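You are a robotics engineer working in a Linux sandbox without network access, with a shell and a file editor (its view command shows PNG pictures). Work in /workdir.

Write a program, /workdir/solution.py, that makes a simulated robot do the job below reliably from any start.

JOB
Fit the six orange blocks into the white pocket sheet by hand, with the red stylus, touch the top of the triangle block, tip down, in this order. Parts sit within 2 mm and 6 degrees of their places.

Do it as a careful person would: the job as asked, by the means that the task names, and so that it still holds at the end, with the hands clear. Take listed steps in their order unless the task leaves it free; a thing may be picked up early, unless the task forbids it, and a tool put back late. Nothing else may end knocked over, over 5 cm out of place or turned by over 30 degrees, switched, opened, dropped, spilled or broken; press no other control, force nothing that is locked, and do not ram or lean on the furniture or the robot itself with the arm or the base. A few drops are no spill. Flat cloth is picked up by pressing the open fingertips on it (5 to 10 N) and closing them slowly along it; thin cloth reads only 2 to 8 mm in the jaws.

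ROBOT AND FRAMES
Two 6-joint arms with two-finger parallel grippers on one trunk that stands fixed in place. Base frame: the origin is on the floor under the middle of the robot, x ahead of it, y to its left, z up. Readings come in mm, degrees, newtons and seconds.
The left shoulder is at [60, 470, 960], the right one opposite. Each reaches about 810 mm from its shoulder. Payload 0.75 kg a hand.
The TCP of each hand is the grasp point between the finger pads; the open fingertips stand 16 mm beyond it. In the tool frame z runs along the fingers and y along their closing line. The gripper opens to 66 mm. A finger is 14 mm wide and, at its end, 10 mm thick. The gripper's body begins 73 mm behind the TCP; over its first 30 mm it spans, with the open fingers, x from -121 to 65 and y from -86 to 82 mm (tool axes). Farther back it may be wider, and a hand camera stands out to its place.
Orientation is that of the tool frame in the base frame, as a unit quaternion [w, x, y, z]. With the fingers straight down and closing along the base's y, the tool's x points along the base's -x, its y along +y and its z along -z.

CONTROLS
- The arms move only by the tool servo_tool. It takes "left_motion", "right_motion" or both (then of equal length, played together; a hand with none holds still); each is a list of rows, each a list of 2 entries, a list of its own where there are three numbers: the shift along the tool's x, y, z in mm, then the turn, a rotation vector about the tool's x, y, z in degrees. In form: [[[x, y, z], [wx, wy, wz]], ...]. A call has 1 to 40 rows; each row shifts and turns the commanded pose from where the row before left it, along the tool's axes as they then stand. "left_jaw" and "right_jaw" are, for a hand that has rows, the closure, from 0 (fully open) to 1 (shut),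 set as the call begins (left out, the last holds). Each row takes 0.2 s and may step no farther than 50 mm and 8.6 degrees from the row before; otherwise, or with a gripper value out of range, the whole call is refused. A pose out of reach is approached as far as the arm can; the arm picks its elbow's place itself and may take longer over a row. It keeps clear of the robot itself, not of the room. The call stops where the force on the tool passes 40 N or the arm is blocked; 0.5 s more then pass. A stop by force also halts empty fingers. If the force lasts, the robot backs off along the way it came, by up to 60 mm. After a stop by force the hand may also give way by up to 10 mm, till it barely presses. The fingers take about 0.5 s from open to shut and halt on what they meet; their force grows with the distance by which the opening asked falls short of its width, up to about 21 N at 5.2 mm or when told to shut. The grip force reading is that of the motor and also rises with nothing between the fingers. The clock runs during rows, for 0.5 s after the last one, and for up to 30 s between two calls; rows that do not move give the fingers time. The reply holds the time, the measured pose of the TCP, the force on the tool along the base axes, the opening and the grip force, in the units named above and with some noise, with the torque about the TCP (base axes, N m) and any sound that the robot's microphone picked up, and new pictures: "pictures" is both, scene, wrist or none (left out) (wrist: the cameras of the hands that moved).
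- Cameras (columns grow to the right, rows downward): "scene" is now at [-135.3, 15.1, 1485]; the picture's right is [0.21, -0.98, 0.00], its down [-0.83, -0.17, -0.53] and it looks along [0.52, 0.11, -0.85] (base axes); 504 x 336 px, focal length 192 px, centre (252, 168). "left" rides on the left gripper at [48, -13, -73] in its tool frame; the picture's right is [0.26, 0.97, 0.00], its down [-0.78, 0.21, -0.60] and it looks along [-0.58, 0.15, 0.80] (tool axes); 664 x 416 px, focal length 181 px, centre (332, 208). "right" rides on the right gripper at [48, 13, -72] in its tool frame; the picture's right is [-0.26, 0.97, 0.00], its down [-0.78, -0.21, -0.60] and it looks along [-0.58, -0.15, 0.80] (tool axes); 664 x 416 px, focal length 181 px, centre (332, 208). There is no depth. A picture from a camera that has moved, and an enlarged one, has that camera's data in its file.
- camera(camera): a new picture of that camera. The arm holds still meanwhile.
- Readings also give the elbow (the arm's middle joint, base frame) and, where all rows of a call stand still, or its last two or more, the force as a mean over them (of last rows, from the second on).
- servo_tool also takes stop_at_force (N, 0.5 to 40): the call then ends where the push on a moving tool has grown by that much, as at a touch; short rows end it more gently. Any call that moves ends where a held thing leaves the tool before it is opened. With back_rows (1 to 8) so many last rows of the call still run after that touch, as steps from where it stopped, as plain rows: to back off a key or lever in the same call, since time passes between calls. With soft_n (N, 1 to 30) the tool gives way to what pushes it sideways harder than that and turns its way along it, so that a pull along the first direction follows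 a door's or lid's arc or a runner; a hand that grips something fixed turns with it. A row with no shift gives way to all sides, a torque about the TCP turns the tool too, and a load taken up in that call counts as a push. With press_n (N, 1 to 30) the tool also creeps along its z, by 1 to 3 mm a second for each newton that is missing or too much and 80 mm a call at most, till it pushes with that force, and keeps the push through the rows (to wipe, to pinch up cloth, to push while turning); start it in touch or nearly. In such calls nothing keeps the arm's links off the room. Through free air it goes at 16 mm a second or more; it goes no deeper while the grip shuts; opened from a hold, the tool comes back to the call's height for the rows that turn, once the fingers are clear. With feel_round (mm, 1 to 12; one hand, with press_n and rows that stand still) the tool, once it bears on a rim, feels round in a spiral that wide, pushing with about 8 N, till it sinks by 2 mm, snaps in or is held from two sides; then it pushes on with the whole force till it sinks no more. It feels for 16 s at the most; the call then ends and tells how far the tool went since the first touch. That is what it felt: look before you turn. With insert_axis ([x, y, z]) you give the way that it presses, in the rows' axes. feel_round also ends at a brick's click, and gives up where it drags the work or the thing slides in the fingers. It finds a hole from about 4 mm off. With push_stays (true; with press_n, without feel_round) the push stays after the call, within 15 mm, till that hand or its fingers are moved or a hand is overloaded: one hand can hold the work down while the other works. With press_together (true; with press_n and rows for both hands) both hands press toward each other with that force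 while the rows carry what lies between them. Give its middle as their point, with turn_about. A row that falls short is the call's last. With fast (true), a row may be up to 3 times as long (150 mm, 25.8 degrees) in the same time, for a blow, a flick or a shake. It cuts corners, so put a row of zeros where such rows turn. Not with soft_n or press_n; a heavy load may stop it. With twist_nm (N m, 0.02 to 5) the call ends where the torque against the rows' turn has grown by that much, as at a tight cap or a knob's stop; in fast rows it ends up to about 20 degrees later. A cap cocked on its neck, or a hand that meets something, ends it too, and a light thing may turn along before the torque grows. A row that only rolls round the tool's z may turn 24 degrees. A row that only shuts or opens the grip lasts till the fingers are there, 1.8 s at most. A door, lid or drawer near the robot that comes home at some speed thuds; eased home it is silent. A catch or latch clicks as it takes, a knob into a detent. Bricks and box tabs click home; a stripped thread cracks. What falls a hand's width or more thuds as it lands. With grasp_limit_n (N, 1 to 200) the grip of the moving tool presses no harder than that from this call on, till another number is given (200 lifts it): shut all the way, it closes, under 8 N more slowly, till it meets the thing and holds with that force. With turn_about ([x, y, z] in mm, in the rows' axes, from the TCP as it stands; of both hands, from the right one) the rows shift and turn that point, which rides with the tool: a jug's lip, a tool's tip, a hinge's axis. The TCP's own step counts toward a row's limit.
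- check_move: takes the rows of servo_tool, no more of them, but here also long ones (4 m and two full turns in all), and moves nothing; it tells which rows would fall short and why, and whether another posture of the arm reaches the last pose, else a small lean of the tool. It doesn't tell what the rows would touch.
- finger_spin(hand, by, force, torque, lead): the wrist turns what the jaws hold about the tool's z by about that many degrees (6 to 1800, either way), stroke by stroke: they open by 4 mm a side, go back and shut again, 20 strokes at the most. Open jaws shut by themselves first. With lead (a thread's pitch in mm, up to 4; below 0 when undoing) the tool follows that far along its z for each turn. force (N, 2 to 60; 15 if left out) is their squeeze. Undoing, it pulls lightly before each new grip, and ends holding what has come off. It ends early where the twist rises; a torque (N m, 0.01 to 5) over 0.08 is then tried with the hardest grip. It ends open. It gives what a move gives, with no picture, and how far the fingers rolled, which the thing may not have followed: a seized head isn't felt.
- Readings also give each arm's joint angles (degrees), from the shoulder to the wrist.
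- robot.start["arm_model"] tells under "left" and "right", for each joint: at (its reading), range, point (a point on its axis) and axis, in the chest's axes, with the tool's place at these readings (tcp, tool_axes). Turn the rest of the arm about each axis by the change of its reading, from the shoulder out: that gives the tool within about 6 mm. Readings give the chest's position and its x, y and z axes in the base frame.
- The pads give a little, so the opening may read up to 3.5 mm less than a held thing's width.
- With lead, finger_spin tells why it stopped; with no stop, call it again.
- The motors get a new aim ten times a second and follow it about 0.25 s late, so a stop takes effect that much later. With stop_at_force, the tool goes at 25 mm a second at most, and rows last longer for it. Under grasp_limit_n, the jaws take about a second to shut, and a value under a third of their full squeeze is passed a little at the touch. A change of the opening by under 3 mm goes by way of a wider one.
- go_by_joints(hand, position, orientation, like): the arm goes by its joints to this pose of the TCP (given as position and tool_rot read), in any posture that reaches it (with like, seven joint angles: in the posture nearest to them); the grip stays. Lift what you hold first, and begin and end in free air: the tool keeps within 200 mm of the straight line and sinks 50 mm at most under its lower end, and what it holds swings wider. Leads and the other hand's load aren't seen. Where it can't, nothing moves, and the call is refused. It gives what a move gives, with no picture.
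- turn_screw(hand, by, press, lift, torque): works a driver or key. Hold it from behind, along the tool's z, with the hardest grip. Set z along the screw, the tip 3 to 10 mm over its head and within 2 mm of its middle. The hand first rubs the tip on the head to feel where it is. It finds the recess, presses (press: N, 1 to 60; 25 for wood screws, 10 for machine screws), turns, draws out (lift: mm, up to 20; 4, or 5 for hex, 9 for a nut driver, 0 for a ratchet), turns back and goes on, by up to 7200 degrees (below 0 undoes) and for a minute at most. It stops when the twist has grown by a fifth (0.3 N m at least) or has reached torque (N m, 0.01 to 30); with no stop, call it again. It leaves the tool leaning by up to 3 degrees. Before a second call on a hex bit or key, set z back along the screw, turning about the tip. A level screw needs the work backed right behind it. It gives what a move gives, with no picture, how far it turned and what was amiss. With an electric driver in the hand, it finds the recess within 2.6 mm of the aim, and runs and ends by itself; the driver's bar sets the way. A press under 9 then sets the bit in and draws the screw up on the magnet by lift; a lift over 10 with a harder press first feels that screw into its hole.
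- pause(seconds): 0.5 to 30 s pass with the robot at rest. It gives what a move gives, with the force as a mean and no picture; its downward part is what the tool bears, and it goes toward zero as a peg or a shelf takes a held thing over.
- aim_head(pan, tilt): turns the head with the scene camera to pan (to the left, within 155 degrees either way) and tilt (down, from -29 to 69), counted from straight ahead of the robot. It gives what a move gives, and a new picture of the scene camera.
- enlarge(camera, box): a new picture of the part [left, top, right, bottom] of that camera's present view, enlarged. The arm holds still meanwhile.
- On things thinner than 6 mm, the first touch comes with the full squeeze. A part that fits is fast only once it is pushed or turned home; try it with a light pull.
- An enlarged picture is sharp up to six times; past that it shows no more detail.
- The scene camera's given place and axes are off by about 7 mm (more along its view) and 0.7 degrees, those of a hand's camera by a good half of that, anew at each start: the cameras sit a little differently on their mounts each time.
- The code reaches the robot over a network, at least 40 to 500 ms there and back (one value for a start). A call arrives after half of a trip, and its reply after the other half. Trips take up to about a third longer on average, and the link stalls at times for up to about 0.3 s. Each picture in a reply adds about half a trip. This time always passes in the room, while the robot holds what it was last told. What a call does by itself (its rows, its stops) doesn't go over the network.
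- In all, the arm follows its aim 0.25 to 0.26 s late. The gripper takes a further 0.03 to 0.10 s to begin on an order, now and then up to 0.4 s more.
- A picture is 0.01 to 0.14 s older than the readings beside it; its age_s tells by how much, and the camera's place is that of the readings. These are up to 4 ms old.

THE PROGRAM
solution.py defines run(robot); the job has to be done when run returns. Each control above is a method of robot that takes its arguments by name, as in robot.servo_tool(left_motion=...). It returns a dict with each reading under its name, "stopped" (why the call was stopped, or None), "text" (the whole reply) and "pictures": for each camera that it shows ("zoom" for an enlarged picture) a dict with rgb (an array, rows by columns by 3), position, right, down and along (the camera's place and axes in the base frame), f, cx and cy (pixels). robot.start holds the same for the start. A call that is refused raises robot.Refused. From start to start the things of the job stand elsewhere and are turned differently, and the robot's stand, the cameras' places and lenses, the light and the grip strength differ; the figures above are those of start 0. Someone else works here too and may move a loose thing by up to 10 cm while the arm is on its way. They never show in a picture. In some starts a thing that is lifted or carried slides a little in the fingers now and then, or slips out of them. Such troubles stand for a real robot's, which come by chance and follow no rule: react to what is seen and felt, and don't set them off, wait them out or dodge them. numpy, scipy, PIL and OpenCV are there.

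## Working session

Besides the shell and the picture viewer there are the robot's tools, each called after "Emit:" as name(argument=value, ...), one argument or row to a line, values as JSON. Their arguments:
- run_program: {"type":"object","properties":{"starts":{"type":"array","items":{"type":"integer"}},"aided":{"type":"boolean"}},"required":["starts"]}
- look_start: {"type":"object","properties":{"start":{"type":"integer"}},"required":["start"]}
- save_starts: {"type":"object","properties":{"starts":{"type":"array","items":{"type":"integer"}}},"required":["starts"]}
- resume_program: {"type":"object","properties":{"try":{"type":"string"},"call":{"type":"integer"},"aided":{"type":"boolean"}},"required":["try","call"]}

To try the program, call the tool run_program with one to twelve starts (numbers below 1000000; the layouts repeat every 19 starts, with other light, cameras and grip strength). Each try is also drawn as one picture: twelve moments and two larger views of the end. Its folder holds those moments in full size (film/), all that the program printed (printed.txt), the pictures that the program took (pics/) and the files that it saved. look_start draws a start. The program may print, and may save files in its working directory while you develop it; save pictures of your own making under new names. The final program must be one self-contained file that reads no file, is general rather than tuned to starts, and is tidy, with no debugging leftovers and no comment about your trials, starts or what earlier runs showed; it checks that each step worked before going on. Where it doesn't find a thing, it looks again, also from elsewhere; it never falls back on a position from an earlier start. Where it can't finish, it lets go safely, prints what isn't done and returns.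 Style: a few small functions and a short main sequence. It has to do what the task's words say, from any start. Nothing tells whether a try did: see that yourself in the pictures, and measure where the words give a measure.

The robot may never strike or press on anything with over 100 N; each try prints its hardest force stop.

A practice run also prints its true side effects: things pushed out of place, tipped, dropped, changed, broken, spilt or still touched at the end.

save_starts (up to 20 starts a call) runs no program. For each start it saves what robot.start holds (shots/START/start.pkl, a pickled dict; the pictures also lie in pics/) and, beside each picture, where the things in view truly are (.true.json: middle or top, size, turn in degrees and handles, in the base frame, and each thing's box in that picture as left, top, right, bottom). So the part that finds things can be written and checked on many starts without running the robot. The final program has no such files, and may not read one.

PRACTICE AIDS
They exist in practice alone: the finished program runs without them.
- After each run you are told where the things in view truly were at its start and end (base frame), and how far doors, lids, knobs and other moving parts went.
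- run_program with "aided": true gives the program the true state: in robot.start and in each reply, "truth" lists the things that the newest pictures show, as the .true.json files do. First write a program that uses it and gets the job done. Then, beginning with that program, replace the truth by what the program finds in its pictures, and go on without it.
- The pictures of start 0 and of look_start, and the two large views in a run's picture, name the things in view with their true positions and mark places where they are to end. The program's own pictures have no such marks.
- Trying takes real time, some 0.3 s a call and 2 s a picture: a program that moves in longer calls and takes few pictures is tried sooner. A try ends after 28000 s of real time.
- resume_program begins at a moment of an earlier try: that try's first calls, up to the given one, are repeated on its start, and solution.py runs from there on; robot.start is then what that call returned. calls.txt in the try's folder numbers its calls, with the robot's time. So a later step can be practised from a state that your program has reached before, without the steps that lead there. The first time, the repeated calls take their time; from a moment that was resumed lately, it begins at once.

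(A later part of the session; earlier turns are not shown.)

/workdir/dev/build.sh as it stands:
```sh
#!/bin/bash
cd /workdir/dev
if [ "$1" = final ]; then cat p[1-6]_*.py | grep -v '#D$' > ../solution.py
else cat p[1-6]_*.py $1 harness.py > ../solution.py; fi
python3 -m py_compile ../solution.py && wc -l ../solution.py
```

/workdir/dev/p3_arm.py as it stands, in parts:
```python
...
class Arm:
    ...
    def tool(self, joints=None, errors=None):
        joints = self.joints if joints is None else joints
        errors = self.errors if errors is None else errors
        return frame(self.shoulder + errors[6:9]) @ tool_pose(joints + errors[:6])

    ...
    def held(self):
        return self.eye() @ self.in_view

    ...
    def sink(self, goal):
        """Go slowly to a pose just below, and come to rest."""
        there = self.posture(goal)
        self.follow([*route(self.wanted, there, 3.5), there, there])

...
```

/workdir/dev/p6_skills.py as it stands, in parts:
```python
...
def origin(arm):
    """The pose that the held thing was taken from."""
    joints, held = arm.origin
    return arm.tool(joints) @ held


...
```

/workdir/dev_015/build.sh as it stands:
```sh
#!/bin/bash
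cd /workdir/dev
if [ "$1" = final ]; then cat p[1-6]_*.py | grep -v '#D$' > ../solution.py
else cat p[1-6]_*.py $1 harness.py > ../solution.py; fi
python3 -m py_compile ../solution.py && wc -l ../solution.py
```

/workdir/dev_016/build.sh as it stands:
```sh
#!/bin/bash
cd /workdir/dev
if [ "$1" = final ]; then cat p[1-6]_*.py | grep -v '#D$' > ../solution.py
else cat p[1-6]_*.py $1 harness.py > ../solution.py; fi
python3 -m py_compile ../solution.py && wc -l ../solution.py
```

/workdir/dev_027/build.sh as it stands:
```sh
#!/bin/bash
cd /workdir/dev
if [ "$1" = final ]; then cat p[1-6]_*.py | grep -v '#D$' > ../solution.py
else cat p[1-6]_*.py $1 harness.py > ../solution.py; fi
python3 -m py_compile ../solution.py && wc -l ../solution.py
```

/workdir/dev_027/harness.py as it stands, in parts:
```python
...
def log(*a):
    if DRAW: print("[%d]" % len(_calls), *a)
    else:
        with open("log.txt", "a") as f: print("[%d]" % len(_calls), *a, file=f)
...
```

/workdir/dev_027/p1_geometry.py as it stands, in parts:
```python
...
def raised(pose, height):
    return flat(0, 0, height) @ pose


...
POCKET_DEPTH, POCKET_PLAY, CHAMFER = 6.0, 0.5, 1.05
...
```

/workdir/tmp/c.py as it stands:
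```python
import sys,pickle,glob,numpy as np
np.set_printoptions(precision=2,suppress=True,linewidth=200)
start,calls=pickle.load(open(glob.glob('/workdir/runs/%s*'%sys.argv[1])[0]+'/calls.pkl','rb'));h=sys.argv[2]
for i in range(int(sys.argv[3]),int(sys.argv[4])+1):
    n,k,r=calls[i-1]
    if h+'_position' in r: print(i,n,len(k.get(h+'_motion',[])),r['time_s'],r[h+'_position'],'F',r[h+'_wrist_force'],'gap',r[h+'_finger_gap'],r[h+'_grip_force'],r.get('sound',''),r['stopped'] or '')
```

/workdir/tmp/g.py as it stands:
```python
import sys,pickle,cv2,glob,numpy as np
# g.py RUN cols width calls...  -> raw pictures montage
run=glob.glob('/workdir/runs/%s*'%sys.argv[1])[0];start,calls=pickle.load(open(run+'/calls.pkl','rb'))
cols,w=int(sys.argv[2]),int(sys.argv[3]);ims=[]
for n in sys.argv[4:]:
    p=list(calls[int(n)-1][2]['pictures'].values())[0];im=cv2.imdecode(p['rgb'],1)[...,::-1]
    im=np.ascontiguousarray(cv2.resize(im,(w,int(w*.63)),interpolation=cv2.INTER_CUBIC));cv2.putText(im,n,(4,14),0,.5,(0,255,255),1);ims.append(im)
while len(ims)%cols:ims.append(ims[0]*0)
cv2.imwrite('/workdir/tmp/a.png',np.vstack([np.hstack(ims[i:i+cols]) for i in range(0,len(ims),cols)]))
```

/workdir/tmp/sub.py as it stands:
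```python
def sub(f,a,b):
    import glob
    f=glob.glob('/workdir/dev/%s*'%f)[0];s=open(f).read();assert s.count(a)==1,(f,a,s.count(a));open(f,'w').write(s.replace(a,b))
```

```bash
cd /workdir; awk -F'[][]' '$2>=272 && $2<=303' runs/028_start23/log.txt | grep -v "sits?" | cut -c1-150 | sed -n 3,60p; python3 tmp/c.py 028_start23 right 290 303; python3 tmp/g.py 028_start23 3 500 294 295 297 298
```

```text
[272]   from [ 467.07 -122.99  755.36] [0. 0. 1.] [-0.45 -0.49 80.71]
[272] PLAN stylus right cost 0.7 tilt 28 [391.7   85.66 772.09] 
[275]   see stylus 0.96 [-1.24 -1.71 -0.92] [-0.08  0.11 -0.  ]
[276]    settle 2.88 3.43 [ 0.09 -0.02 -0.59  0.03  0.25 -0.22]
[277]   see stylus 0.96 [-0.36 -0.02 -0.12] [ 0.1  -0.04  0.  ]
[278]    settle 1.35 0.96 [ 0.02  0.01 -0.15  0.24 -0.06 -0.06]
[279]   sunk [-0.2   0.5   0.81]
[280]   gripped gap 12.1 of 12.5 [0.59 1.26 1.42]
[282]   held stylus 0.99 gap 11.5 [  0.49   1.95 -13.88   0.32   0.02  -0.38]
[284]   calib right share 1.00 [1. 1. 1.] [-0.57  0.65  0.93] [-0.02 -0.01  0.08]
[285]   held stylus 0.99 gap 11.5 [ 0.07  0.12 -0.1   0.07  0.04 -2.41]
[286]    settle 2.68 5.88 [-0.1  -0.32 -0.3   0.13 -0.16 -0.25]
[287]    settle 1.04 0.55 [-0.07 -0.11  0.04  0.03  0.23 -0.06]
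[288]   pressed 7 [-0.41  2.34 -0.81  0.29 -0.06  0.37]
[292]   see stand 0.45 [5.97 2.43 1.71]
[293]   held stylus 0.99 gap 11.5 [-0.59 -0.88 -1.66 -0.05 -0.16 -0.5 ]
[294]    settle 3.06 3.80 [-0.03 -0.04 -0.57  0.12  0.13 -0.21]
[295]    settle 1.72 0.01 [-0.17 -0.   -0.06 -0.01  0.24 -0.23]
[296]   see stand 0.28 [3.52 0.13 0.91]
[297]   held stylus 0.98 gap 11.5 [-0.06 -0.03  0.04 -0.01 -0.02 -0.37]
[298]    settle 1.02 0.29 [ 0.03 -0.22  0.4   0.25 -0.41 -0.34]
[299]   pressed 0 [-1.27 -1.06  2.32  0.01 -0.02  0.35]
[300]   pressed 2 [ 5.73  7.36 13.76  1.47 -1.59  0.36]
290 servo_tool 1 462.9 [390.1, 87.8, 881.7] F [0.2, 0.4, -1.7] gap 11.5 26.5  
291 servo_tool 8 465.1 [467.5, -125.2, 905.6] F [3.0, 2.4, -1.1] gap 11.5 26.0  
294 servo_tool 8 468.6 [466.0, -123.7, 892.4] F [0.6, -0.4, 0.1] gap 11.5 26.1  
295 servo_tool 8 470.8 [467.5, -120.5, 896.2] F [1.2, -0.8, 1.0] gap 11.5 26.1  
298 servo_tool 8 474.2 [469.4, -122.1, 887.9] F [0.1, 0.9, -0.3] gap 11.5 26.4  
299 servo_tool 8 476.4 [467.4, -123.2, 872.5] F [1.6, 0.5, 1.7] gap 11.5 25.8  
300 servo_tool 10 479.1 [473.1, -118.7, 858.9] F [-2.7, -2.1, 14.1] gap 11.5 26.4  
301 servo_tool 4 480.5 [469.7, -121.8, 846.1] F [0.0, 0.9, 0.5] gap 22.8 0.1  
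302 servo_tool 4 482.0 [468.9, -121.4, 876.5] F [0.4, 0.5, -2.6] gap 22.8 0.0  
303 servo_tool 1 482.9 [468.4, -121.3, 892.9] F [-0.7, 0.4, -1.9] gap 22.8 0.1  Traceback (most recent call last):
  File "/workdir/tmp/g.py", line 6, in <module>
    p=list(calls[int(n)-1][2]['pictures'].values())[0];im=cv2.imdecode(p['rgb'],1)[...,::-1]
      ~~~~~~~~~~~~~~~~~~~~~~~~~~~~~~~~~~~~~~~~~~~~~^^^
IndexError: list index out of range
```

```bash
cd /workdir; python3 tmp/g.py 028_start23 3 500 277 282 292 293 296 297; grep -h "held stylus\|see stand" runs/028*/log.txt | awk '{printf "%s %s %s %s | ", $1,$3,$4,($2=="held"?$(NF-3):"")} NR%8==0{print ""}'; for s in 19 20 21 22 24 25 26; do grep -A1 "gripped gap 1[0-9].. of 12" runs/028_start$s/log.txt | tail -1; done
```

```text
[272] stylus 1.00 -1.39 | [275] stylus 0.95 -0.46 | [283] stand 0.71  | [284] stylus 0.96 0.4 | [287] stand 0.68  | [288] stylus 1.00 0.16 | [291] stylus 0.84 0.48 | [294] stylus 1.00 0.06 | 
[300] stand 0.53  | [301] stylus 0.88 -0.26 | [303] stand 0.55  | [304] stylus 0.91 0.02 | [293] stylus 1.00 0.29 | [296] stylus 0.98 -0.08 | [303] stand 0.71  | [304] stylus 1.00 -0. | 
[306] stand 0.77  | [307] stylus 1.00 0.02 | [278] stylus 0.94 -0.21 | [281] stylus 1.00 -0.03 | [288] stand 0.61  | [289] stylus 0.98 0.24 | [292] stand 0.66  | [293] stylus 0.98 0.14 | 
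[282] stylus 0.99 -13.88 | [285] stylus 0.99 -0.1 | [292] stand 0.45  | [293] stylus 0.99 -0.05 | [296] stand 0.28  | [297] stylus 0.98 0.04 | [292] stylus 0.97 1.51 | [295] stylus 1.00 -0.24 | 
[302] stand 0.62  | [303] stylus 0.97 -0.21 | [305] stand 0.72  | [306] stylus 0.97 -0.07 | [303] stylus 1.00 0.03 | [306] stylus 1.00 -0.03 | [313] stand 0.62  | [314] stylus 0.96 -0.53 | 
[316] stand 0.76  | [317] stylus 0.96 -0.03 | [263] stylus 0.82 0.07 | [266] stylus 1.00 -1.7 | [272] stand 0.68  | [273] stylus 0.88 0.29 | [277] stand 0.65  | [278] stylus 0.85 0.05 | 
[272]   held stylus 1.00 gap 11.7 [ 2.98 -0.88 -1.39  0.03 -0.03  0.34]
[291]   held stylus 0.84 gap 11.9 [ 1.2  -0.92  0.48 -0.37  0.17  0.37]
[293]   held stylus 1.00 gap 11.9 [ 2.14  2.27  0.29  0.1   0.03 -0.29]
[278]   held stylus 0.94 gap 11.6 [ 2.66 -0.01 -0.21  0.13 -0.13 -1.04]
[292]   held stylus 0.97 gap 11.5 [ 2.61  0.01  1.51 -0.26  0.15  1.72]
[303]   held stylus 1.00 gap 11.5 [ 2.19  0.48  0.71  0.03 -0.04 -1.8 ]
[263]   held stylus 0.82 gap 11.8 [ 3.13  0.11  1.19  0.07 -0.05 -0.7 ]
```

View /workdir/tmp/a.png

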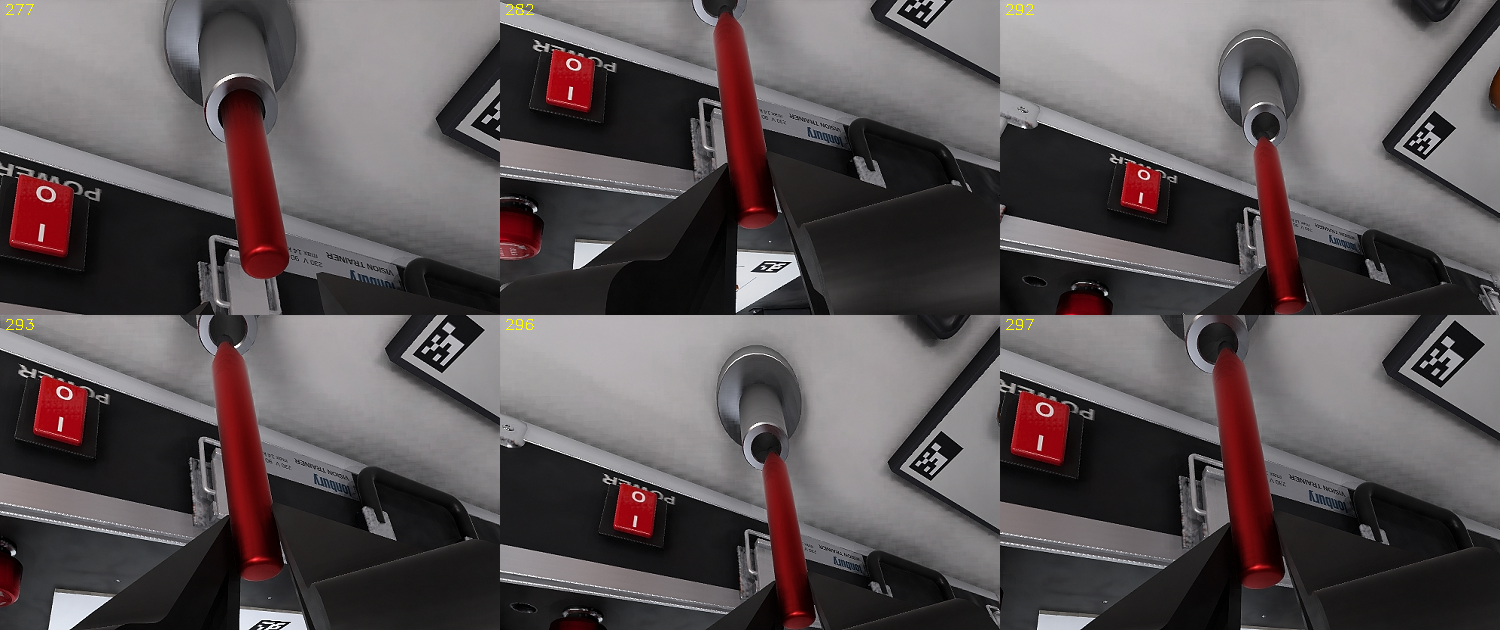

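```bash
cd /workdir/tmp; cat > e5.py <<'EOF'
from sub import sub
sub('p6','''    short = (arm.tool() - goal)[2, 3]
    log("  sunk", (arm.tool() - goal)[:3, 3])  #D
    if short > 2:
        arm.sink(raised(goal, 0.5 - short))
''','''    above = (arm.tool() - goal)[2, 3]
    log("  sunk", (arm.tool() - goal)[:3, 3])  #D
    if not -1.5 < above < 2:
        arm.sink(raised(goal, 0.7 * -above))
''')
sub('p6','''    arm.origin = arm.origin[0], arm.held()
''','''    # Unless it slid, its place in the fingers tells best where it stood.
    joints, gripped = arm.origin
    if norm((arm.held() - gripped)[:3, 3]) < 5:
        arm.origin = joints, arm.held()
''')
sub('p5','GRIP_HEIGHT = POCKET_DEPTH + 2.5','GRIP_HEIGHT = POCKET_DEPTH + 3')
sub('p5','abs(height - 74) / 30','abs(height - 64) / 30')
sub('p6','raised(goal, 0.7 * -above)','raised(goal, -0.75 * above)')
EOF
python3 e5.py; cd ..; dev/build.sh; cd tmp; timeout 550 python3 t2.py 9 17 14 2 2>&1 | tail
```

```text
1476 ../solution.py
9 sx 455 min 340 pen:l16(3) sem:l8(3) tri:r0>(5) tri:l8(1) squ:r0>(6) squ:l8(1) dia:r8>(6) dia:l8(1) tra:r27>(22) tra:l0(1) sty:l44(1) 19s
17 sx 505 min 380 tri:r0>(7) tri:l16(2) pen:l24(7) dia:r8>(8) dia:l16(3) squ:r8>(8) squ:l16(5) tra:r32>(13) tra:l0(0) sem:l24(17) sty:r48(11) 27s
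14 sx 455 min 332 pen:r0(0) sem:r16(5) tri:r24(6) squ:r0>(5) squ:l0(0) tra:r8>(6) tra:l0(0) dia:r16>(7) dia:l0(0) sty:r28(1) 15s
2 sx 455 min 324 pen:r8(1) sem:r24(5) tra:r24(5) tri:r8>(6) tri:l0(0) dia:r8>(6) dia:l0(0) squ:r16>(7) squ:l0(0) sty:r40(1) 13s
```

Emit:
run_program(
  starts=[27,28,29,30,31,32,33,34,35,36,37],
)

```text
start 27: the program ran to its end; ended at 854 s after 478 calls; force stops 0; side effects: none; picture: runs/029_start27/film.png
truly, at the start (base frame, mm): square block middle [321.0, 15.0, 763.0], turned -80.0 degrees; triangle block middle [250.0, -174.0, 759.0], turned -49.0 degrees; semicircle block middle [249.0, 74.0, 763.0], turned -74.0 degrees; pentagon block middle [319.0, 78.0, 763.0], turned -91.0 degrees; diamond block middle [252.0, 10.0, 763.0], turned -2.0 degrees; trapezoid block middle [397.0, -153.0, 759.0], turned 7.0 degrees; red stylus middle [426.0, 5.0, 808.0], turned -81.0 degrees; carrying handle middle [469.0, 215.0, 789.0], turned to -0.0 degrees (shut 0.0, open 90.0); left latch lever middle [471.0, 375.0, 822.0], turned to -0.0 degrees (shut 0.0, open 110.0); block tray middle [286.0, 12.0, 754.0], turned -86.0 degrees; right latch lever middle [471.0, 55.0, 822.0], turned to -0.0 degrees (shut 0.0, open 110.0); pocket sheet middle [305.0, 245.0, 756.0], turned -90.0 degrees; left latch loop middle [471.0, 375.0, 809.0], turned to 0.0 degrees (shut 0.0, open 170.0); power switch middle [473.0, -23.0, 805.0], turned to 12.0 degrees (shut -12.0, open 12.0); stop button rim middle [539.0, -46.0, 854.0], turned to -0.0 degrees (shut 0.0, open 50.0); emergency stop button middle [539.0, -46.0, 854.0], slid to -0.0 (shut 0.0, open 4.0)
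truly, at the end (base frame, mm): square block middle [275.0, 309.0, 765.0], turned 57.0 degrees; triangle block middle [353.0, 243.0, 765.0], turned -65.0 degrees; semicircle block middle [350.0, 169.0, 765.0], turned -128.0 degrees; pentagon block middle [279.0, 170.0, 765.0], turned -70.0 degrees; diamond block middle [348.0, 310.0, 765.0], turned 143.0 degrees; trapezoid block middle [276.0, 239.0, 765.0], turned -62.0 degrees; red stylus middle [426.0, 5.0, 808.0], turned -87.0 degrees; left latch lever middle [471.0, 375.0, 822.0], turned to -0.0 degrees (shut 0.0, open 110.0); touch pointer middle [485.0, -475.0, 755.0], turned -90.0 degrees; pocket sheet middle [312.0, 239.0, 756.0], turned -90.0 degrees; memory stick middle [544.0, -373.0, 754.0], turned -82.0 degrees; carrying handle middle [469.0, 215.0, 789.0], turned to -0.0 degrees (shut 0.0, open 90.0); vision keypad middle [550.0, -270.0, 762.0], turned -90.0 degrees; red supply lead middle [685.0, 427.0, 859.0]; black supply lead middle [690.0, 426.0, 861.0]; wooden shape board middle [600.0, -600.0, 755.0], turned -90.0 degrees
truly, parts that move: carrying handle turns from 0 (shut) to 90 (open) degrees: -0 at the start, -0 to -0 on the way, -0 at the end; left latch lever turns from 0 (shut) to 110 (open) degrees: -0 at the start, -0 to -0 on the way, -0 at the end; right latch lever turns from 0 (shut) to 110 (open) degrees: -0 at the start, -0 to -0 on the way, -0 at the end; left latch loop turns from 0 (shut) to 170 (open) degrees: 0 at the start, 0 to 0 on the way, 0 at the end; power switch turns from -12 (shut) to 12 (open) degrees: 12 at the start, 12 to 12 on the way, 12 at the end; stop button rim turns from 0 (shut) to 50 (open) degrees: -0 at the start, -0 to -0 on the way, -0 at the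 end; emergency stop button slides from 0 (shut) to 4 (open) mm: -0 at the start, -0 to -0 on the way, -0 at the end; teach key slides from 0 (shut) to 3 (open) mm: -0 at the start, -0 to -0 on the way, -0 at the end
Trouble: the trapezoid block does not go into its pocket
Trouble: the trapezoid block does not go into its pocket
Trouble: the trapezoid block does not go into its pocket
Done.
real time 1554 s, calls 478, pictures 186

start 28: the program ran to its end; ended at 797 s after 416 calls; force stops 0; side effects: none; picture: runs/029_start28/film.png
truly, at the start (base frame, mm): square block middle [465.0, -95.0, 763.0], turned -84.0 degrees; triangle block middle [359.0, -254.0, 759.0], turned 97.0 degrees; semicircle block middle [399.0, -45.0, 763.0], turned 95.0 degrees; pentagon block middle [467.0, -31.0, 763.0], turned -95.0 degrees; diamond block middle [340.0, -113.0, 759.0], turned -124.0 degrees; trapezoid block middle [584.0, -140.0, 759.0], turned 119.0 degrees; red stylus middle [558.0, -52.0, 808.0], turned -89.0 degrees; pocket sheet middle [455.0, 145.0, 756.0], turned -90.0 degrees; block tray middle [430.0, -95.0, 754.0], turned -90.0 degrees; carrying handle middle [619.0, 115.0, 789.0], turned to -0.0 degrees (shut 0.0, open 90.0); left latch lever middle [621.0, 275.0, 822.0], turned to -0.0 degrees (shut 0.0, open 110.0); stylus stand middle [558.0, -52.0, 772.0], turned -89.0 degrees; left latch loop middle [621.0, 275.0, 809.0], turned to 0.0 degrees (shut 0.0, open 170.0); right latch lever middle [621.0, -45.0, 822.0], turned to -0.0 degrees (shut 0.0, open 110.0); power switch middle [623.0, -123.0, 805.0], turned to 12.0 degrees (shut -12.0, open 12.0); stop button rim middle [689.0, -146.0, 854.0], turned to -0.0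 degrees (shut 0.0, open 50.0)
truly, at the end (base frame, mm): square block middle [419.0, 215.0, 765.0], turned 147.0 degrees; triangle block middle [491.0, 140.0, 765.0], turned 174.0 degrees; semicircle block middle [493.0, 75.0, 765.0], turned -128.0 degrees; pentagon block middle [422.0, 76.0, 765.0], turned -70.0 degrees; diamond block middle [491.0, 216.0, 765.0], turned -38.0 degrees; trapezoid block middle [419.0, 146.0, 765.0], turned -62.0 degrees; red stylus middle [561.0, -52.0, 808.0], turned -88.0 degrees; left latch lever middle [621.0, 275.0, 822.0], turned to -0.0 degrees (shut 0.0, open 110.0); left latch loop middle [621.0, 275.0, 809.0], turned to 0.0 degrees (shut 0.0, open 170.0); touch pointer middle [635.0, -575.0, 755.0], turned -90.0 degrees
truly, parts that move: carrying handle turns from 0 (shut) to 90 (open) degrees: -0 at the start, -0 to -0 on the way, -0 at the end; left latch lever turns from 0 (shut) to 110 (open) degrees: -0 at the start, -0 to -0 on the way, -0 at the end; left latch loop turns from 0 (shut) to 170 (open) degrees: 0 at the start, 0 to 0 on the way, 0 at the end; right latch lever turns from 0 (shut) to 110 (open) degrees: -0 at the start, -0 to -0 on the way, -0 at the end; power switch turns from -12 (shut) to 12 (open) degrees: 12 at the start, 12 to 12 on the way, 12 at the end; stop button rim turns from 0 (shut) to 50 (open) degrees: -0 at the start, -0 to -0 on the way, -0 at the end; emergency stop button slides from 0 (shut) to 4 (open) mm: -0 at the start, -0 to -0 on the way, -0 at the end; right latch loop turns from 0 (shut) to 170 (open) degrees: 0 at the start, 0 to 0 on the way, 0 at the end
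Trouble: the triangle block is not where it was seen
Trouble: the fingers landed on something
Trouble: the fingers landed on something
Done.
real time 1373 s, calls 416, pictures 166

start 29: the program ran to its end; ended at 624 s after 328 calls; force stops 0; side effects: none; picture: runs/029_start29/film.png
truly, at the start (base frame, mm): square block middle [343.0, -83.0, 763.0], turned -82.0 degrees; triangle block middle [266.0, -272.0, 759.0], turned 46.0 degrees; semicircle block middle [272.0, -22.0, 763.0], turned -76.0 degrees; pentagon block middle [342.0, -19.0, 763.0], turned -93.0 degrees; diamond block middle [253.0, -137.0, 763.0], turned 79.0 degrees; trapezoid block middle [432.0, -195.0, 759.0], turned 128.0 degrees; red stylus middle [478.0, -82.0, 808.0], turned -93.0 degrees; carrying handle middle [519.0, 115.0, 789.0], turned to -0.0 degrees (shut 0.0, open 90.0); pocket sheet middle [355.0, 145.0, 756.0], turned -90.0 degrees; left latch lever middle [521.0, 275.0, 822.0], turned to -0.0 degrees (shut 0.0, open 110.0); right latch lever middle [521.0, -45.0, 822.0], turned to -0.0 degrees (shut 0.0, open 110.0); right latch loop middle [521.0, -45.0, 809.0], turned to 0.0 degrees (shut 0.0, open 170.0); power switch middle [523.0, -123.0, 805.0], turned to 12.0 degrees (shut -12.0, open 12.0); capture key middle [586.0, -319.0, 776.0], slid to -0.0 (shut 0.0, open 3.0); teach key middle [586.0, -353.0, 776.0], slid to -0.0 (shut 0.0, open 3.0); keypad cord middle [582.0, -250.0, 760.0]
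truly, at the end (base frame, mm): square block middle [319.0, 215.0, 765.0], turned -123.0 degrees; triangle block middle [387.0, 148.0, 765.0], turned 54.0 degrees; semicircle block middle [393.0, 74.0, 765.0], turned -128.0 degrees; pentagon block middle [322.0, 76.0, 765.0], turned -70.0 degrees; diamond block middle [391.0, 215.0, 765.0], turned 143.0 degrees; trapezoid block middle [320.0, 145.0, 765.0], turned -62.0 degrees; red stylus middle [477.0, -81.0, 808.0], turned -93.0 degrees; touch pointer middle [535.0, -575.0, 755.0], turned -90.0 degrees; memory stick middle [594.0, -473.0, 754.0], turned -82.0 degrees; capture key middle [586.0, -319.0, 776.0], slid to -0.0 (shut 0.0, open 3.0); vision keypad middle [600.0, -370.0, 762.0], turned -90.0 degrees; pocket sheet middle [356.0, 145.0, 756.0], turned -90.0 degrees; keypad cord middle [582.0, -250.0, 760.0]
truly, parts that move: carrying handle turns from 0 (shut) to 90 (open) degrees: -0 at the start, -0 to -0 on the way, -0 at the end; left latch lever turns from 0 (shut) to 110 (open) degrees: -0 at the start, -0 to -0 on the way, -0 at the end; right latch lever turns from 0 (shut) to 110 (open) degrees: -0 at the start, -0 to -0 on the way, -0 at the end; right latch loop turns from 0 (shut) to 170 (open) degrees: 0 at the start, 0 to 0 on the way, 0 at the end; power switch turns from -12 (shut) to 12 (open) degrees: 12 at the start, 12 to 12 on the way, 12 at the end; capture key slides from 0 (shut) to 3 (open) mm: -0 at the start, -0 to -0 on the way, -0 at the end; teach key slides from 0 (shut) to 3 (open) mm: -0 at the start, -0 to -0 on the way, -0 at the end; calibrate key slides from 0 (shut) to 3 (open) mm: -0 at the start, -0 to -0 on the way, -0 at the end
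Trouble: the diamond block is not where it was seen
Trouble: the fingers landed on something
Trouble: the fingers landed on something
Done.
real time 1088 s, calls 328, pictures 137

start 30: the program ran to its end; ended at 620 s after 392 calls; force stops 0; side effects: none; picture: runs/029_start30/film.png
truly, at the start (base frame, mm): square block middle [465.0, -95.0, 763.0], turned -84.0 degrees; triangle block middle [431.0, -276.0, 759.0], turned -35.0 degrees; semicircle block middle [329.0, -20.0, 759.0], turned -7.0 degrees; pentagon block middle [467.0, -31.0, 763.0], turned -95.0 degrees; diamond block middle [395.0, -95.0, 763.0], turned -6.0 degrees; trapezoid block middle [542.0, -256.0, 759.0], turned -144.0 degrees; red stylus middle [569.0, -49.0, 808.0], turned -77.0 degrees; pocket sheet middle [455.0, 145.0, 756.0], turned -90.0 degrees; block tray middle [430.0, -95.0, 754.0], turned -90.0 degrees; carrying handle middle [619.0, 115.0, 789.0], turned to -0.0 degrees (shut 0.0, open 90.0); left latch lever middle [621.0, 275.0, 822.0], turned to -0.0 degrees (shut 0.0, open 110.0); left latch loop middle [621.0, 275.0, 809.0], turned to 0.0 degrees (shut 0.0, open 170.0); power switch middle [623.0, -123.0, 805.0], turned to 12.0 degrees (shut -12.0, open 12.0); right latch lever middle [621.0, -45.0, 822.0], turned to -0.0 degrees (shut 0.0, open 110.0); stylus stand middle [569.0, -49.0, 772.0], turned -77.0 degrees; stop button rim middle [689.0, -146.0, 854.0], turned to -0.0 degrees (shut 0.0, open 50.0)
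truly, at the end (base frame, mm): square block middle [419.0, 216.0, 765.0], turned 147.0 degrees; triangle block middle [485.0, 149.0, 765.0], turned 54.0 degrees; semicircle block middle [491.0, 76.0, 765.0], turned -128.0 degrees; pentagon block middle [420.0, 76.0, 765.0], turned -70.0 degrees; diamond block middle [490.0, 216.0, 765.0], turned -37.0 degrees; trapezoid block middle [418.0, 146.0, 765.0], turned -62.0 degrees; red stylus middle [568.0, -47.0, 808.0], turned -74.0 degrees; left latch lever middle [621.0, 275.0, 822.0], turned to -0.0 degrees (shut 0.0, open 110.0); left latch loop middle [621.0, 275.0, 809.0], turned to 0.0 degrees (shut 0.0, open 170.0); touch pointer middle [635.0, -575.0, 755.0], turned -90.0 degrees
truly, parts that move: carrying handle turns from 0 (shut) to 90 (open) degrees: -0 at the start, -0 to -0 on the way, -0 at the end; left latch lever turns from 0 (shut) to 110 (open) degrees: -0 at the start, -0 to -0 on the way, -0 at the end; left latch loop turns from 0 (shut) to 170 (open) degrees: 0 at the start, 0 to 0 on the way, 0 at the end; power switch turns from -12 (shut) to 12 (open) degrees: 12 at the start, 12 to 12 on the way, 12 at the end; right latch lever turns from 0 (shut) to 110 (open) degrees: -0 at the start, -0 to -0 on the way, -0 at the end; stop button rim turns from 0 (shut) to 50 (open) degrees: -0 at the start, -0 to -0 on the way, -0 at the end; emergency stop button slides from 0 (shut) to 4 (open) mm: -0 at the start, -0 to -0 on the way, -0 at the end; right latch loop turns from 0 (shut) to 170 (open) degrees: 0 at the start, 0 to 0 on the way, 0 at the end
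Trouble: the fingers landed on something
Trouble: the fingers landed on something
Trouble: the fingers landed on something
Trouble: the fingers landed on something
Done.
real time 1143 s, calls 392, pictures 154

start 31: the program ran to its end; ended at 659 s after 361 calls; force stops 0; side effects: none; picture: runs/029_start31/film.png
truly, at the start (base frame, mm): square block middle [465.0, -45.0, 763.0], turned -84.0 degrees; triangle block middle [325.0, -140.0, 759.0], turned 9.0 degrees; semicircle block middle [412.0, 12.0, 763.0], turned 83.0 degrees; pentagon block middle [467.0, 19.0, 763.0], turned -95.0 degrees; diamond block middle [333.0, -26.0, 759.0], turned 38.0 degrees; trapezoid block middle [463.0, -165.0, 759.0], turned 39.0 degrees; red stylus middle [562.0, 12.0, 808.0], turned -96.0 degrees; block tray middle [430.0, -45.0, 754.0], turned -90.0 degrees; pocket sheet middle [455.0, 195.0, 756.0], turned -90.0 degrees; stylus stand middle [562.0, 12.0, 772.0], turned -96.0 degrees; power switch middle [623.0, -73.0, 805.0], turned to 12.0 degrees (shut -12.0, open 12.0); right latch lever middle [621.0, 5.0, 822.0], turned to -0.0 degrees (shut 0.0, open 110.0); right latch loop middle [621.0, 5.0, 809.0], turned to 0.0 degrees (shut 0.0, open 170.0); carrying handle middle [619.0, 165.0, 789.0], turned to -0.0 degrees (shut 0.0, open 90.0); stop button rim middle [689.0, -96.0, 854.0], turned to -0.0 degrees (shut 0.0, open 50.0); emergency stop button middle [689.0, -96.0, 854.0], slid to -0.0 (shut 0.0, open 4.0)
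truly, at the end (base frame, mm): square block middle [421.0, 264.0, 765.0], turned -123.0 degrees; triangle block middle [487.0, 198.0, 765.0], turned 54.0 degrees; semicircle block middle [493.0, 123.0, 765.0], turned -128.0 degrees; pentagon block middle [419.0, 125.0, 765.0], turned 74.0 degrees; diamond block middle [493.0, 264.0, 765.0], turned -38.0 degrees; trapezoid block middle [421.0, 194.0, 765.0], turned -62.0 degrees; red stylus middle [562.0, 12.0, 808.0], turned -99.0 degrees; left latch lever middle [621.0, 325.0, 822.0], turned to -0.0 degrees (shut 0.0, open 110.0); left latch loop middle [621.0, 325.0, 809.0], turned to 0.0 degrees (shut 0.0, open 170.0); pocket sheet middle [457.0, 194.0, 756.0], turned -90.0 degrees; touch pointer middle [635.0, -525.0, 755.0], turned -90.0 degrees
truly, parts that move: power switch turns from -12 (shut) to 12 (open) degrees: 12 at the start, 12 to 12 on the way, 12 at the end; right latch lever turns from 0 (shut) to 110 (open) degrees: -0 at the start, -0 to -0 on the way, -0 at the end; right latch loop turns from 0 (shut) to 170 (open) degrees: 0 at the start, 0 to 0 on the way, 0 at the end; carrying handle turns from 0 (shut) to 90 (open) degrees: -0 at the start, -0 to -0 on the way, -0 at the end; stop button rim turns from 0 (shut) to 50 (open) degrees: -0 at the start, -0 to -0 on the way, -0 at the end; emergency stop button slides from 0 (shut) to 4 (open) mm: -0 at the start, -0 to -0 on the way, -0 at the end; left latch lever turns from 0 (shut) to 110 (open) degrees: -0 at the start, -0 to -0 on the way, -0 at the end; left latch loop turns from 0 (shut) to 170 (open) degrees: 0 at the start, 0 to 0 on the way, 0 at the end
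Trouble: the fingers landed on something
Trouble: the fingers landed on something
Trouble: the fingers landed on something
Done.
real time 1164 s, calls 361, pictures 144

start 32: the program ran to its end; ended at 791 s after 425 calls; force stops 0; side effects: none; picture: runs/029_start32/film.png
truly, at the start (base frame, mm): square block middle [365.0, -95.0, 763.0], turned -84.0 degrees; triangle block middle [247.0, -206.0, 759.0], turned -23.0 degrees; semicircle block middle [240.0, -15.0, 759.0], turned -102.0 degrees; pentagon block middle [355.0, -38.0, 763.0], turned -164.0 degrees; diamond block middle [295.0, -95.0, 763.0], turned -6.0 degrees; trapezoid block middle [444.0, -219.0, 759.0], turned -149.0 degrees; red stylus middle [484.0, -68.0, 808.0], turned -119.0 degrees; power switch middle [523.0, -123.0, 805.0], turned to 12.0 degrees (shut -12.0, open 12.0); block tray middle [330.0, -95.0, 754.0], turned -90.0 degrees; stop button rim middle [589.0, -146.0, 854.0], turned to -0.0 degrees (shut 0.0, open 50.0); emergency stop button middle [589.0, -146.0, 854.0], slid to -0.0 (shut 0.0, open 4.0); pocket sheet middle [355.0, 145.0, 756.0], turned -90.0 degrees; stylus stand middle [484.0, -68.0, 772.0], turned -119.0 degrees; carrying handle middle [519.0, 115.0, 789.0], turned to -0.0 degrees (shut 0.0, open 90.0); keypad cord middle [582.0, -250.0, 760.0]; left latch lever middle [521.0, 275.0, 822.0], turned to -0.0 degrees (shut 0.0, open 110.0)
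truly, at the end (base frame, mm): square block middle [323.0, 213.0, 765.0], turned -33.0 degrees; triangle block middle [401.0, 145.0, 765.0], turned -66.0 degrees; semicircle block middle [395.0, 72.0, 765.0], turned -128.0 degrees; pentagon block middle [324.0, 71.0, 765.0], turned -142.0 degrees; diamond block middle [396.0, 212.0, 765.0], turned -38.0 degrees; trapezoid block middle [323.0, 142.0, 765.0], turned -62.0 degrees; red stylus middle [487.0, -65.0, 808.0], turned -118.0 degrees; left latch lever middle [521.0, 275.0, 822.0], turned to -0.0 degrees (shut 0.0, open 110.0); left latch loop middle [521.0, 275.0, 809.0], turned to 0.0 degrees (shut 0.0, open 170.0); touch pointer middle [535.0, -575.0, 755.0], turned -90.0 degrees; save key middle [586.0, -421.0, 776.0], slid to -0.0 (shut 0.0, open 3.0); memory stick middle [594.0, -473.0, 754.0], turned -82.0 degrees; capture key middle [586.0, -319.0, 776.0], slid to -0.0 (shut 0.0, open 3.0); vision keypad middle [600.0, -370.0, 762.0], turned -90.0 degrees; pocket sheet middle [359.0, 143.0, 756.0], turned -90.0 degrees; keypad cord middle [582.0, -250.0, 760.0]
truly, parts that move: power switch turns from -12 (shut) to 12 (open) degrees: 12 at the start, 12 to 12 on the way, 12 at the end; stop button rim turns from 0 (shut) to 50 (open) degrees: -0 at the start, -0 to -0 on the way, -0 at the end; emergency stop button slides from 0 (shut) to 4 (open) mm: -0 at the start, -0 to -0 on the way, -0 at the end; carrying handle turns from 0 (shut) to 90 (open) degrees: -0 at the start, -0 to -0 on the way, -0 at the end; left latch lever turns from 0 (shut) to 110 (open) degrees: -0 at the start, -0 to -0 on the way, -0 at the end; capture key slides from 0 (shut) to 3 (open) mm: -0 at the start, -0 to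 -0 on the way, -0 at the end; teach key slides from 0 (shut) to 3 (open) mm: -0 at the start, -0 to -0 on the way, -0 at the end; left latch loop turns from 0 (shut) to 170 (open) degrees: 0 at the start, 0 to 0 on the way, 0 at the end
Trouble: the fingers landed on something
Trouble: the square block is not where it was seen
Trouble: the fingers landed on something
Trouble: the left arm fell short: stopped in row 4 (left hand): the held thing left the tool; the commanded pose is now the measured one
Done.
real time 1374 s, calls 425, pictures 162

start 33: the program ran to its end; ended at 827 s after 415 calls; force stops 0; side effects: none; picture: runs/029_start33/film.png
truly, at the start (base frame, mm): square block middle [465.0, -195.0, 763.0], turned -84.0 degrees; triangle block middle [409.0, -221.0, 763.0], turned -83.0 degrees; semicircle block middle [332.0, -101.0, 759.0], turned 91.0 degrees; pentagon block middle [436.0, -129.0, 763.0], turned 33.0 degrees; diamond block middle [334.0, -185.0, 759.0], turned 96.0 degrees; trapezoid block middle [547.0, -306.0, 759.0], turned -171.0 degrees; red stylus middle [563.0, -204.0, 808.0], turned -88.0 degrees; pocket sheet middle [455.0, 45.0, 756.0], turned -90.0 degrees; block tray middle [430.0, -195.0, 754.0], turned -90.0 degrees; carrying handle middle [619.0, 15.0, 789.0], turned to -0.0 degrees (shut 0.0, open 90.0); left latch lever middle [621.0, 175.0, 822.0], turned to -0.0 degrees (shut 0.0, open 110.0); right latch lever middle [621.0, -145.0, 822.0], turned to -0.0 degrees (shut 0.0, open 110.0); left latch loop middle [621.0, 175.0, 809.0], turned to 0.0 degrees (shut 0.0, open 170.0); stylus stand middle [563.0, -204.0, 772.0], turned -88.0 degrees; stop button rim middle [689.0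, -246.0, 854.0], turned to -0.0 degrees (shut 0.0, open 50.0); capture key middle [686.0, -419.0, 776.0], slid to -0.0 (shut 0.0, open 3.0)
truly, at the end (base frame, mm): square block middle [419.0, 116.0, 765.0], turned 147.0 degrees; triangle block middle [487.0, 48.0, 765.0], turned 54.0 degrees; semicircle block middle [492.0, -26.0, 765.0], turned -129.0 degrees; pentagon block middle [417.0, -24.0, 765.0], turned 74.0 degrees; diamond block middle [490.0, 116.0, 765.0], turned 142.0 degrees; trapezoid block middle [419.0, 45.0, 765.0], turned -62.0 degrees; red stylus middle [560.0, -203.0, 808.0], turned -85.0 degrees; block tray middle [430.0, -195.0, 754.0], turned -90.0 degrees; calibrate key middle [686.0, -487.0, 776.0], slid to -0.0 (shut 0.0, open 3.0); save key middle [686.0, -521.0, 776.0], slid to -0.0 (shut 0.0, open 3.0)
truly, parts that move: carrying handle turns from 0 (shut) to 90 (open) degrees: -0 at the start, -0 to -0 on the way, -0 at the end; left latch lever turns from 0 (shut) to 110 (open) degrees: -0 at the start, -0 to -0 on the way, -0 at the end; right latch lever turns from 0 (shut) to 110 (open) degrees: -0 at the start, -0 to -0 on the way, -0 at the end; left latch loop turns from 0 (shut) to 170 (open) degrees: 0 at the start, 0 to 0 on the way, 0 at the end; stop button rim turns from 0 (shut) to 50 (open) degrees: -0 at the start, -0 to -0 on the way, -0 at the end; capture key slides from 0 (shut) to 3 (open) mm: -0 at the start, -0 to -0 on the way, -0 at the end; teach key slides from 0 (shut) to 3 (open) mm: -0 at the start, -0 to -0 on the way, -0 at the end; calibrate key slides from 0 (shut) to 3 (open) mm: -0 at the start, -0 to -0 on the way, -0 at the end
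Trouble: the fingers landed on something
Trouble: the pentagon block is not where it was seen
Trouble: the semicircle block is not where it was seen
Trouble: the right arm fell short: stopped in row 8 (right hand): the held thing left the tool; the commanded pose is now the measured one
Trouble: the semicircle block is not where it was seen
Done.
real time 1455 s, calls 415, pictures 171

start 34: the program ran to its end; ended at 751 s after 392 calls; force stops 0; side effects: none; picture: runs/029_start34/film.png
truly, at the start (base frame, mm): square block middle [481.0, -37.0, 763.0], turned -85.0 degrees; triangle block middle [407.0, -123.0, 763.0], turned -124.0 degrees; semicircle block middle [413.0, 29.0, 763.0], turned -79.0 degrees; pentagon block middle [484.0, 27.0, 763.0], turned -96.0 degrees; diamond block middle [320.0, -74.0, 759.0], turned 120.0 degrees; trapezoid block middle [577.0, -183.0, 759.0], turned 170.0 degrees; red stylus middle [569.0, -27.0, 808.0], turned -93.0 degrees; block tray middle [446.0, -36.0, 754.0], turned -91.0 degrees; power switch middle [623.0, -73.0, 805.0], turned to 12.0 degrees (shut -12.0, open 12.0); stylus stand middle [569.0, -27.0, 772.0], turned -93.0 degrees; stop button rim middle [689.0, -96.0, 854.0], turned to -0.0 degrees (shut 0.0, open 50.0); emergency stop button middle [689.0, -96.0, 854.0], slid to -0.0 (shut 0.0, open 4.0); right latch lever middle [621.0, 5.0, 822.0], turned to -0.0 degrees (shut 0.0, open 110.0); pocket sheet middle [455.0, 195.0, 756.0], turned -90.0 degrees; keypad cord middle [682.0, -200.0, 760.0]; capture key middle [686.0, -269.0, 776.0], slid to -0.0 (shut 0.0, open 3.0)
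truly, at the end (base frame, mm): square block middle [419.0, 266.0, 765.0], turned -33.0 degrees; triangle block middle [496.0, 198.0, 765.0], turned -66.0 degrees; semicircle block middle [492.0, 125.0, 765.0], turned -128.0 degrees; pentagon block middle [421.0, 126.0, 765.0], turned -70.0 degrees; diamond block middle [490.0, 266.0, 765.0], turned 142.0 degrees; trapezoid block middle [419.0, 196.0, 765.0], turned -62.0 degrees; red stylus middle [568.0, -27.0, 808.0], turned -95.0 degrees; left latch lever middle [621.0, 325.0, 822.0], turned to -0.0 degrees (shut 0.0, open 110.0); left latch loop middle [621.0, 325.0, 809.0], turned to 0.0 degrees (shut 0.0, open 170.0); pocket sheet middle [455.0, 195.0, 756.0], turned -90.0 degrees; touch pointer middle [635.0, -525.0, 755.0], turned -90.0 degrees
truly, parts that move: power switch turns from -12 (shut) to 12 (open) degrees: 12 at the start, 12 to 12 on the way, 12 at the end; stop button rim turns from 0 (shut) to 50 (open) degrees: -0 at the start, -0 to -0 on the way, -0 at the end; emergency stop button slides from 0 (shut) to 4 (open) mm: -0 at the start, -0 to -0 on the way, -0 at the end; right latch lever turns from 0 (shut) to 110 (open) degrees: -0 at the start, -0 to -0 on the way, -0 at the end; capture key slides from 0 (shut) to 3 (open) mm: -0 at the start, -0 to -0 on the way, -0 at the end; teach key slides from 0 (shut) to 3 (open) mm: -0 at the start, -0 to -0 on the way, -0 at the end; left latch lever turns from 0 (shut) to 110 (open) degrees: -0 at the start, -0 to -0 on the way, -0 at the end; left latch loop turns from 0 (shut) to 170 (open) degrees: 0 at the start, 0 to 0 on the way, 0 at the end
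Trouble: the semicircle block is not where it was seen
Trouble: the fingers landed on something
Trouble: the fingers landed on something
Trouble: the fingers landed on something
Trouble: the fingers landed on something
Done.
real time 1268 s, calls 392, pictures 159

start 35: the program ran to its end; ended at 665 s after 346 calls; force stops 0; side effects: none; picture: runs/029_start35/film.png
truly, at the start (base frame, mm): square block middle [370.0, -104.0, 763.0], turned -64.0 degrees; triangle block middle [257.0, -147.0, 759.0], turned 34.0 degrees; semicircle block middle [222.0, -24.0, 759.0], turned 37.0 degrees; pentagon block middle [322.0, 39.0, 763.0], turned -165.0 degrees; diamond block middle [300.0, -33.0, 763.0], turned -7.0 degrees; trapezoid block middle [468.0, -187.0, 759.0], turned -172.0 degrees; red stylus middle [474.0, -47.0, 808.0], turned -69.0 degrees; pocket sheet middle [355.0, 195.0, 756.0], turned -90.0 degrees; right latch lever middle [521.0, 5.0, 822.0], turned to -0.0 degrees (shut 0.0, open 110.0); right latch loop middle [521.0, 5.0, 809.0], turned to 0.0 degrees (shut 0.0, open 170.0); block tray middle [335.0, -33.0, 754.0], turned -91.0 degrees; carrying handle middle [519.0, 165.0, 789.0], turned to -0.0 degrees (shut 0.0, open 90.0); stylus stand middle [474.0, -47.0, 772.0], turned -69.0 degrees; left latch lever middle [521.0, 325.0, 822.0], turned to -0.0 degrees (shut 0.0, open 110.0); stop button rim middle [589.0, -96.0, 854.0], turned to -0.0 degrees (shut 0.0, open 50.0); emergency stop button middle [589.0, -96.0, 854.0], slid to -0.0 (shut 0.0, open 4.0)
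truly, at the end (base frame, mm): square block middle [321.0, 266.0, 765.0], turned -123.0 degrees; triangle block middle [388.0, 200.0, 765.0], turned 54.0 degrees; semicircle block middle [394.0, 124.0, 765.0], turned -128.0 degrees; pentagon block middle [322.0, 125.0, 765.0], turned -142.0 degrees; diamond block middle [392.0, 266.0, 765.0], turned -38.0 degrees; trapezoid block middle [321.0, 197.0, 765.0], turned -62.0 degrees; red stylus middle [477.0, -47.0, 808.0], turned -63.0 degrees; left latch lever middle [521.0, 325.0, 822.0], turned to -0.0 degrees (shut 0.0, open 110.0); touch pointer middle [535.0, -525.0, 755.0], turned -90.0 degrees; pocket sheet middle [357.0, 196.0, 756.0], turned -90.0 degrees; memory stick middle [594.0, -423.0, 754.0], turned -82.0 degrees; vision keypad middle [600.0, -320.0, 762.0], turned -90.0 degrees; capture key middle [586.0, -269.0, 776.0], slid to -0.0 (shut 0.0, open 3.0); carrying handle middle [519.0, 165.0, 789.0], turned to -0.0 degrees (shut 0.0, open 90.0)
truly, parts that move: right latch lever turns from 0 (shut) to 110 (open) degrees: -0 at the start, -0 to -0 on the way, -0 at the end; right latch loop turns from 0 (shut) to 170 (open) degrees: 0 at the start, 0 to 0 on the way, 0 at the end; carrying handle turns from 0 (shut) to 90 (open) degrees: -0 at the start, -0 to -0 on the way, -0 at the end; left latch lever turns from 0 (shut) to 110 (open) degrees: -0 at the start, -0 to -0 on the way, -0 at the end; stop button rim turns from 0 (shut) to 50 (open) degrees: -0 at the start, -0 to -0 on the way, -0 at the end; emergency stop button slides from 0 (shut) to 4 (open) mm: -0 at the start, -0 to -0 on the way, -0 at the end; left latch loop turns from 0 (shut) to 170 (open) degrees: 0 at the start, 0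 to 0 on the way, 0 at the end; save key slides from 0 (shut) to 3 (open) mm: -0 at the start, -0 to -0 on the way, -0 at the end
Trouble: the fingers landed on something
Trouble: the fingers landed on something
Done.
real time 1155 s, calls 346, pictures 136

start 36: the program ran to its end; ended at 707 s after 433 calls; force stops 0; side effects: none; picture: runs/029_start36/film.png
truly, at the start (base frame, mm): square block middle [515.0, -95.0, 763.0], turned -84.0 degrees; triangle block middle [496.0, -256.0, 759.0], turned -47.0 degrees; semicircle block middle [380.0, -83.0, 759.0], turned -88.0 degrees; pentagon block middle [517.0, -31.0, 763.0], turned -95.0 degrees; diamond block middle [466.0, -99.0, 763.0], turned -96.0 degrees; trapezoid block middle [624.0, -142.0, 759.0], turned -146.0 degrees; red stylus middle [598.0, -77.0, 808.0], turned -94.0 degrees; block tray middle [480.0, -95.0, 754.0], turned -90.0 degrees; pocket sheet middle [505.0, 145.0, 756.0], turned -90.0 degrees; stylus stand middle [599.0, -77.0, 772.0], turned -94.0 degrees; power switch middle [673.0, -123.0, 805.0], turned to 12.0 degrees (shut -12.0, open 12.0); right latch lever middle [671.0, -45.0, 822.0], turned to -0.0 degrees (shut 0.0, open 110.0); carrying handle middle [669.0, 115.0, 789.0], turned to -0.0 degrees (shut 0.0, open 90.0); stop button rim middle [739.0, -146.0, 854.0], turned to -0.0 degrees (shut 0.0, open 50.0); emergency stop button middle [739.0, -146.0, 854.0], slid to -0.0 (shut 0.0, open 4.0); left latch lever middle [671.0, 275.0, 822.0], turned to -0.0 degrees (shut 0.0, open 110.0)
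truly, at the end (base frame, mm): square block middle [469.0, 217.0, 765.0], turned 147.0 degrees; triangle block middle [547.0, 151.0, 765.0], turned -66.0 degrees; semicircle block middle [543.0, 77.0, 765.0], turned -127.0 degrees; pentagon block middle [471.0, 78.0, 765.0], turned -70.0 degrees; diamond block middle [541.0, 218.0, 765.0], turned 142.0 degrees; trapezoid block middle [469.0, 148.0, 765.0], turned -62.0 degrees; red stylus middle [596.0, -76.0, 808.0], turned -96.0 degrees
truly, parts that move: power switch turns from -12 (shut) to 12 (open) degrees: 12 at the start, 12 to 12 on the way, 12 at the end; right latch lever turns from 0 (shut) to 110 (open) degrees: -0 at the start, -0 to -0 on the way, -0 at the end; carrying handle turns from 0 (shut) to 90 (open) degrees: -0 at the start, -0 to -0 on the way, -0 at the end; stop button rim turns from 0 (shut) to 50 (open) degrees: -0 at the start, -0 to -0 on the way, -0 at the end; emergency stop button slides from 0 (shut) to 4 (open) mm: -0 at the start, -0 to -0 on the way, -0 at the end; left latch lever turns from 0 (shut) to 110 (open) degrees: -0 at the start, -0 to -0 on the way, -0 at the end; capture key slides from 0 (shut) to 3 (open) mm: -0 at the start, -0 to -0 on the way, -0 at the end; left latch loop turns from 0 (shut) to 170 (open) degrees: 0 at the start, 0 to 0 on the way, 0 at the end
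Trouble: the fingers landed on something
Trouble: the fingers landed on something
Trouble: the fingers landed on something
Trouble: the fingers landed on something
Done.
real time 1309 s, calls 433, pictures 177

start 37: the program ran to its end; ended at 634 s after 388 calls; force stops 0; side effects: none; picture: runs/029_start37/film.png
truly, at the start (base frame, mm): square block middle [519.0, -177.0, 763.0], turned 107.0 degrees; triangle block middle [439.0, -285.0, 759.0], turned 93.0 degrees; semicircle block middle [446.0, -81.0, 763.0], turned -78.0 degrees; pentagon block middle [517.0, -81.0, 763.0], turned -95.0 degrees; diamond block middle [445.0, -145.0, 763.0], turned -6.0 degrees; trapezoid block middle [614.0, -250.0, 759.0], turned 80.0 degrees; red stylus middle [622.0, -125.0, 808.0], turned -71.0 degrees; pocket sheet middle [505.0, 95.0, 756.0], turned -90.0 degrees; block tray middle [480.0, -145.0, 754.0], turned -90.0 degrees; power switch middle [673.0, -173.0, 805.0], turned to 12.0 degrees (shut -12.0, open 12.0); stylus stand middle [622.0, -125.0, 772.0], turned -71.0 degrees
truly, at the end (base frame, mm): square block middle [471.0, 165.0, 765.0], turned 57.0 degrees; triangle block middle [542.0, 88.0, 765.0], turned 174.0 degrees; semicircle block middle [542.0, 23.0, 765.0], turned -128.0 degrees; pentagon block middle [471.0, 25.0, 765.0], turned -70.0 degrees; diamond block middle [543.0, 163.0, 765.0], turned -38.0 degrees; trapezoid block middle [470.0, 94.0, 765.0], turned -63.0 degrees; red stylus middle [620.0, -124.0, 808.0], turned -72.0 degrees
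truly, parts that move: power switch turns from -12 (shut) to 12 (open) degrees: 12 at the start, 12 to 12 on the way, 12 at the end; right latch lever turns from 0 (shut) to 110 (open) degrees: -0 at the start, -0 to -0 on the way, -0 at the end; left latch lever turns from 0 (shut) to 110 (open) degrees: -0 at the start, -0 to -0 on the way, -0 at the end; carrying handle turns from 0 (shut) to 90 (open) degrees: -0 at the start, -0 to -0 on the way, -0 at the end; right latch loop turns from 0 (shut) to 170 (open) degrees: 0 at the start, 0 to 0 on the way, 0 at the end; left latch loop turns from 0 (shut) to 170 (open) degrees: 0 at the start, 0 to 0 on the way, 0 at the end; stop button rim turns from 0 (shut) to 50 (open) degrees: -0 at the start, -0 to -0 on the way, -0 at the end; emergency stop button slides from 0 (shut) to 4 (open) mm: -0 at the start, -0 to -0 on the way, -0 at the end
Trouble: the fingers landed on something
Trouble: the trapezoid block is not where it was seen
Done.
real time 1175 s, calls 388, pictures 156
```

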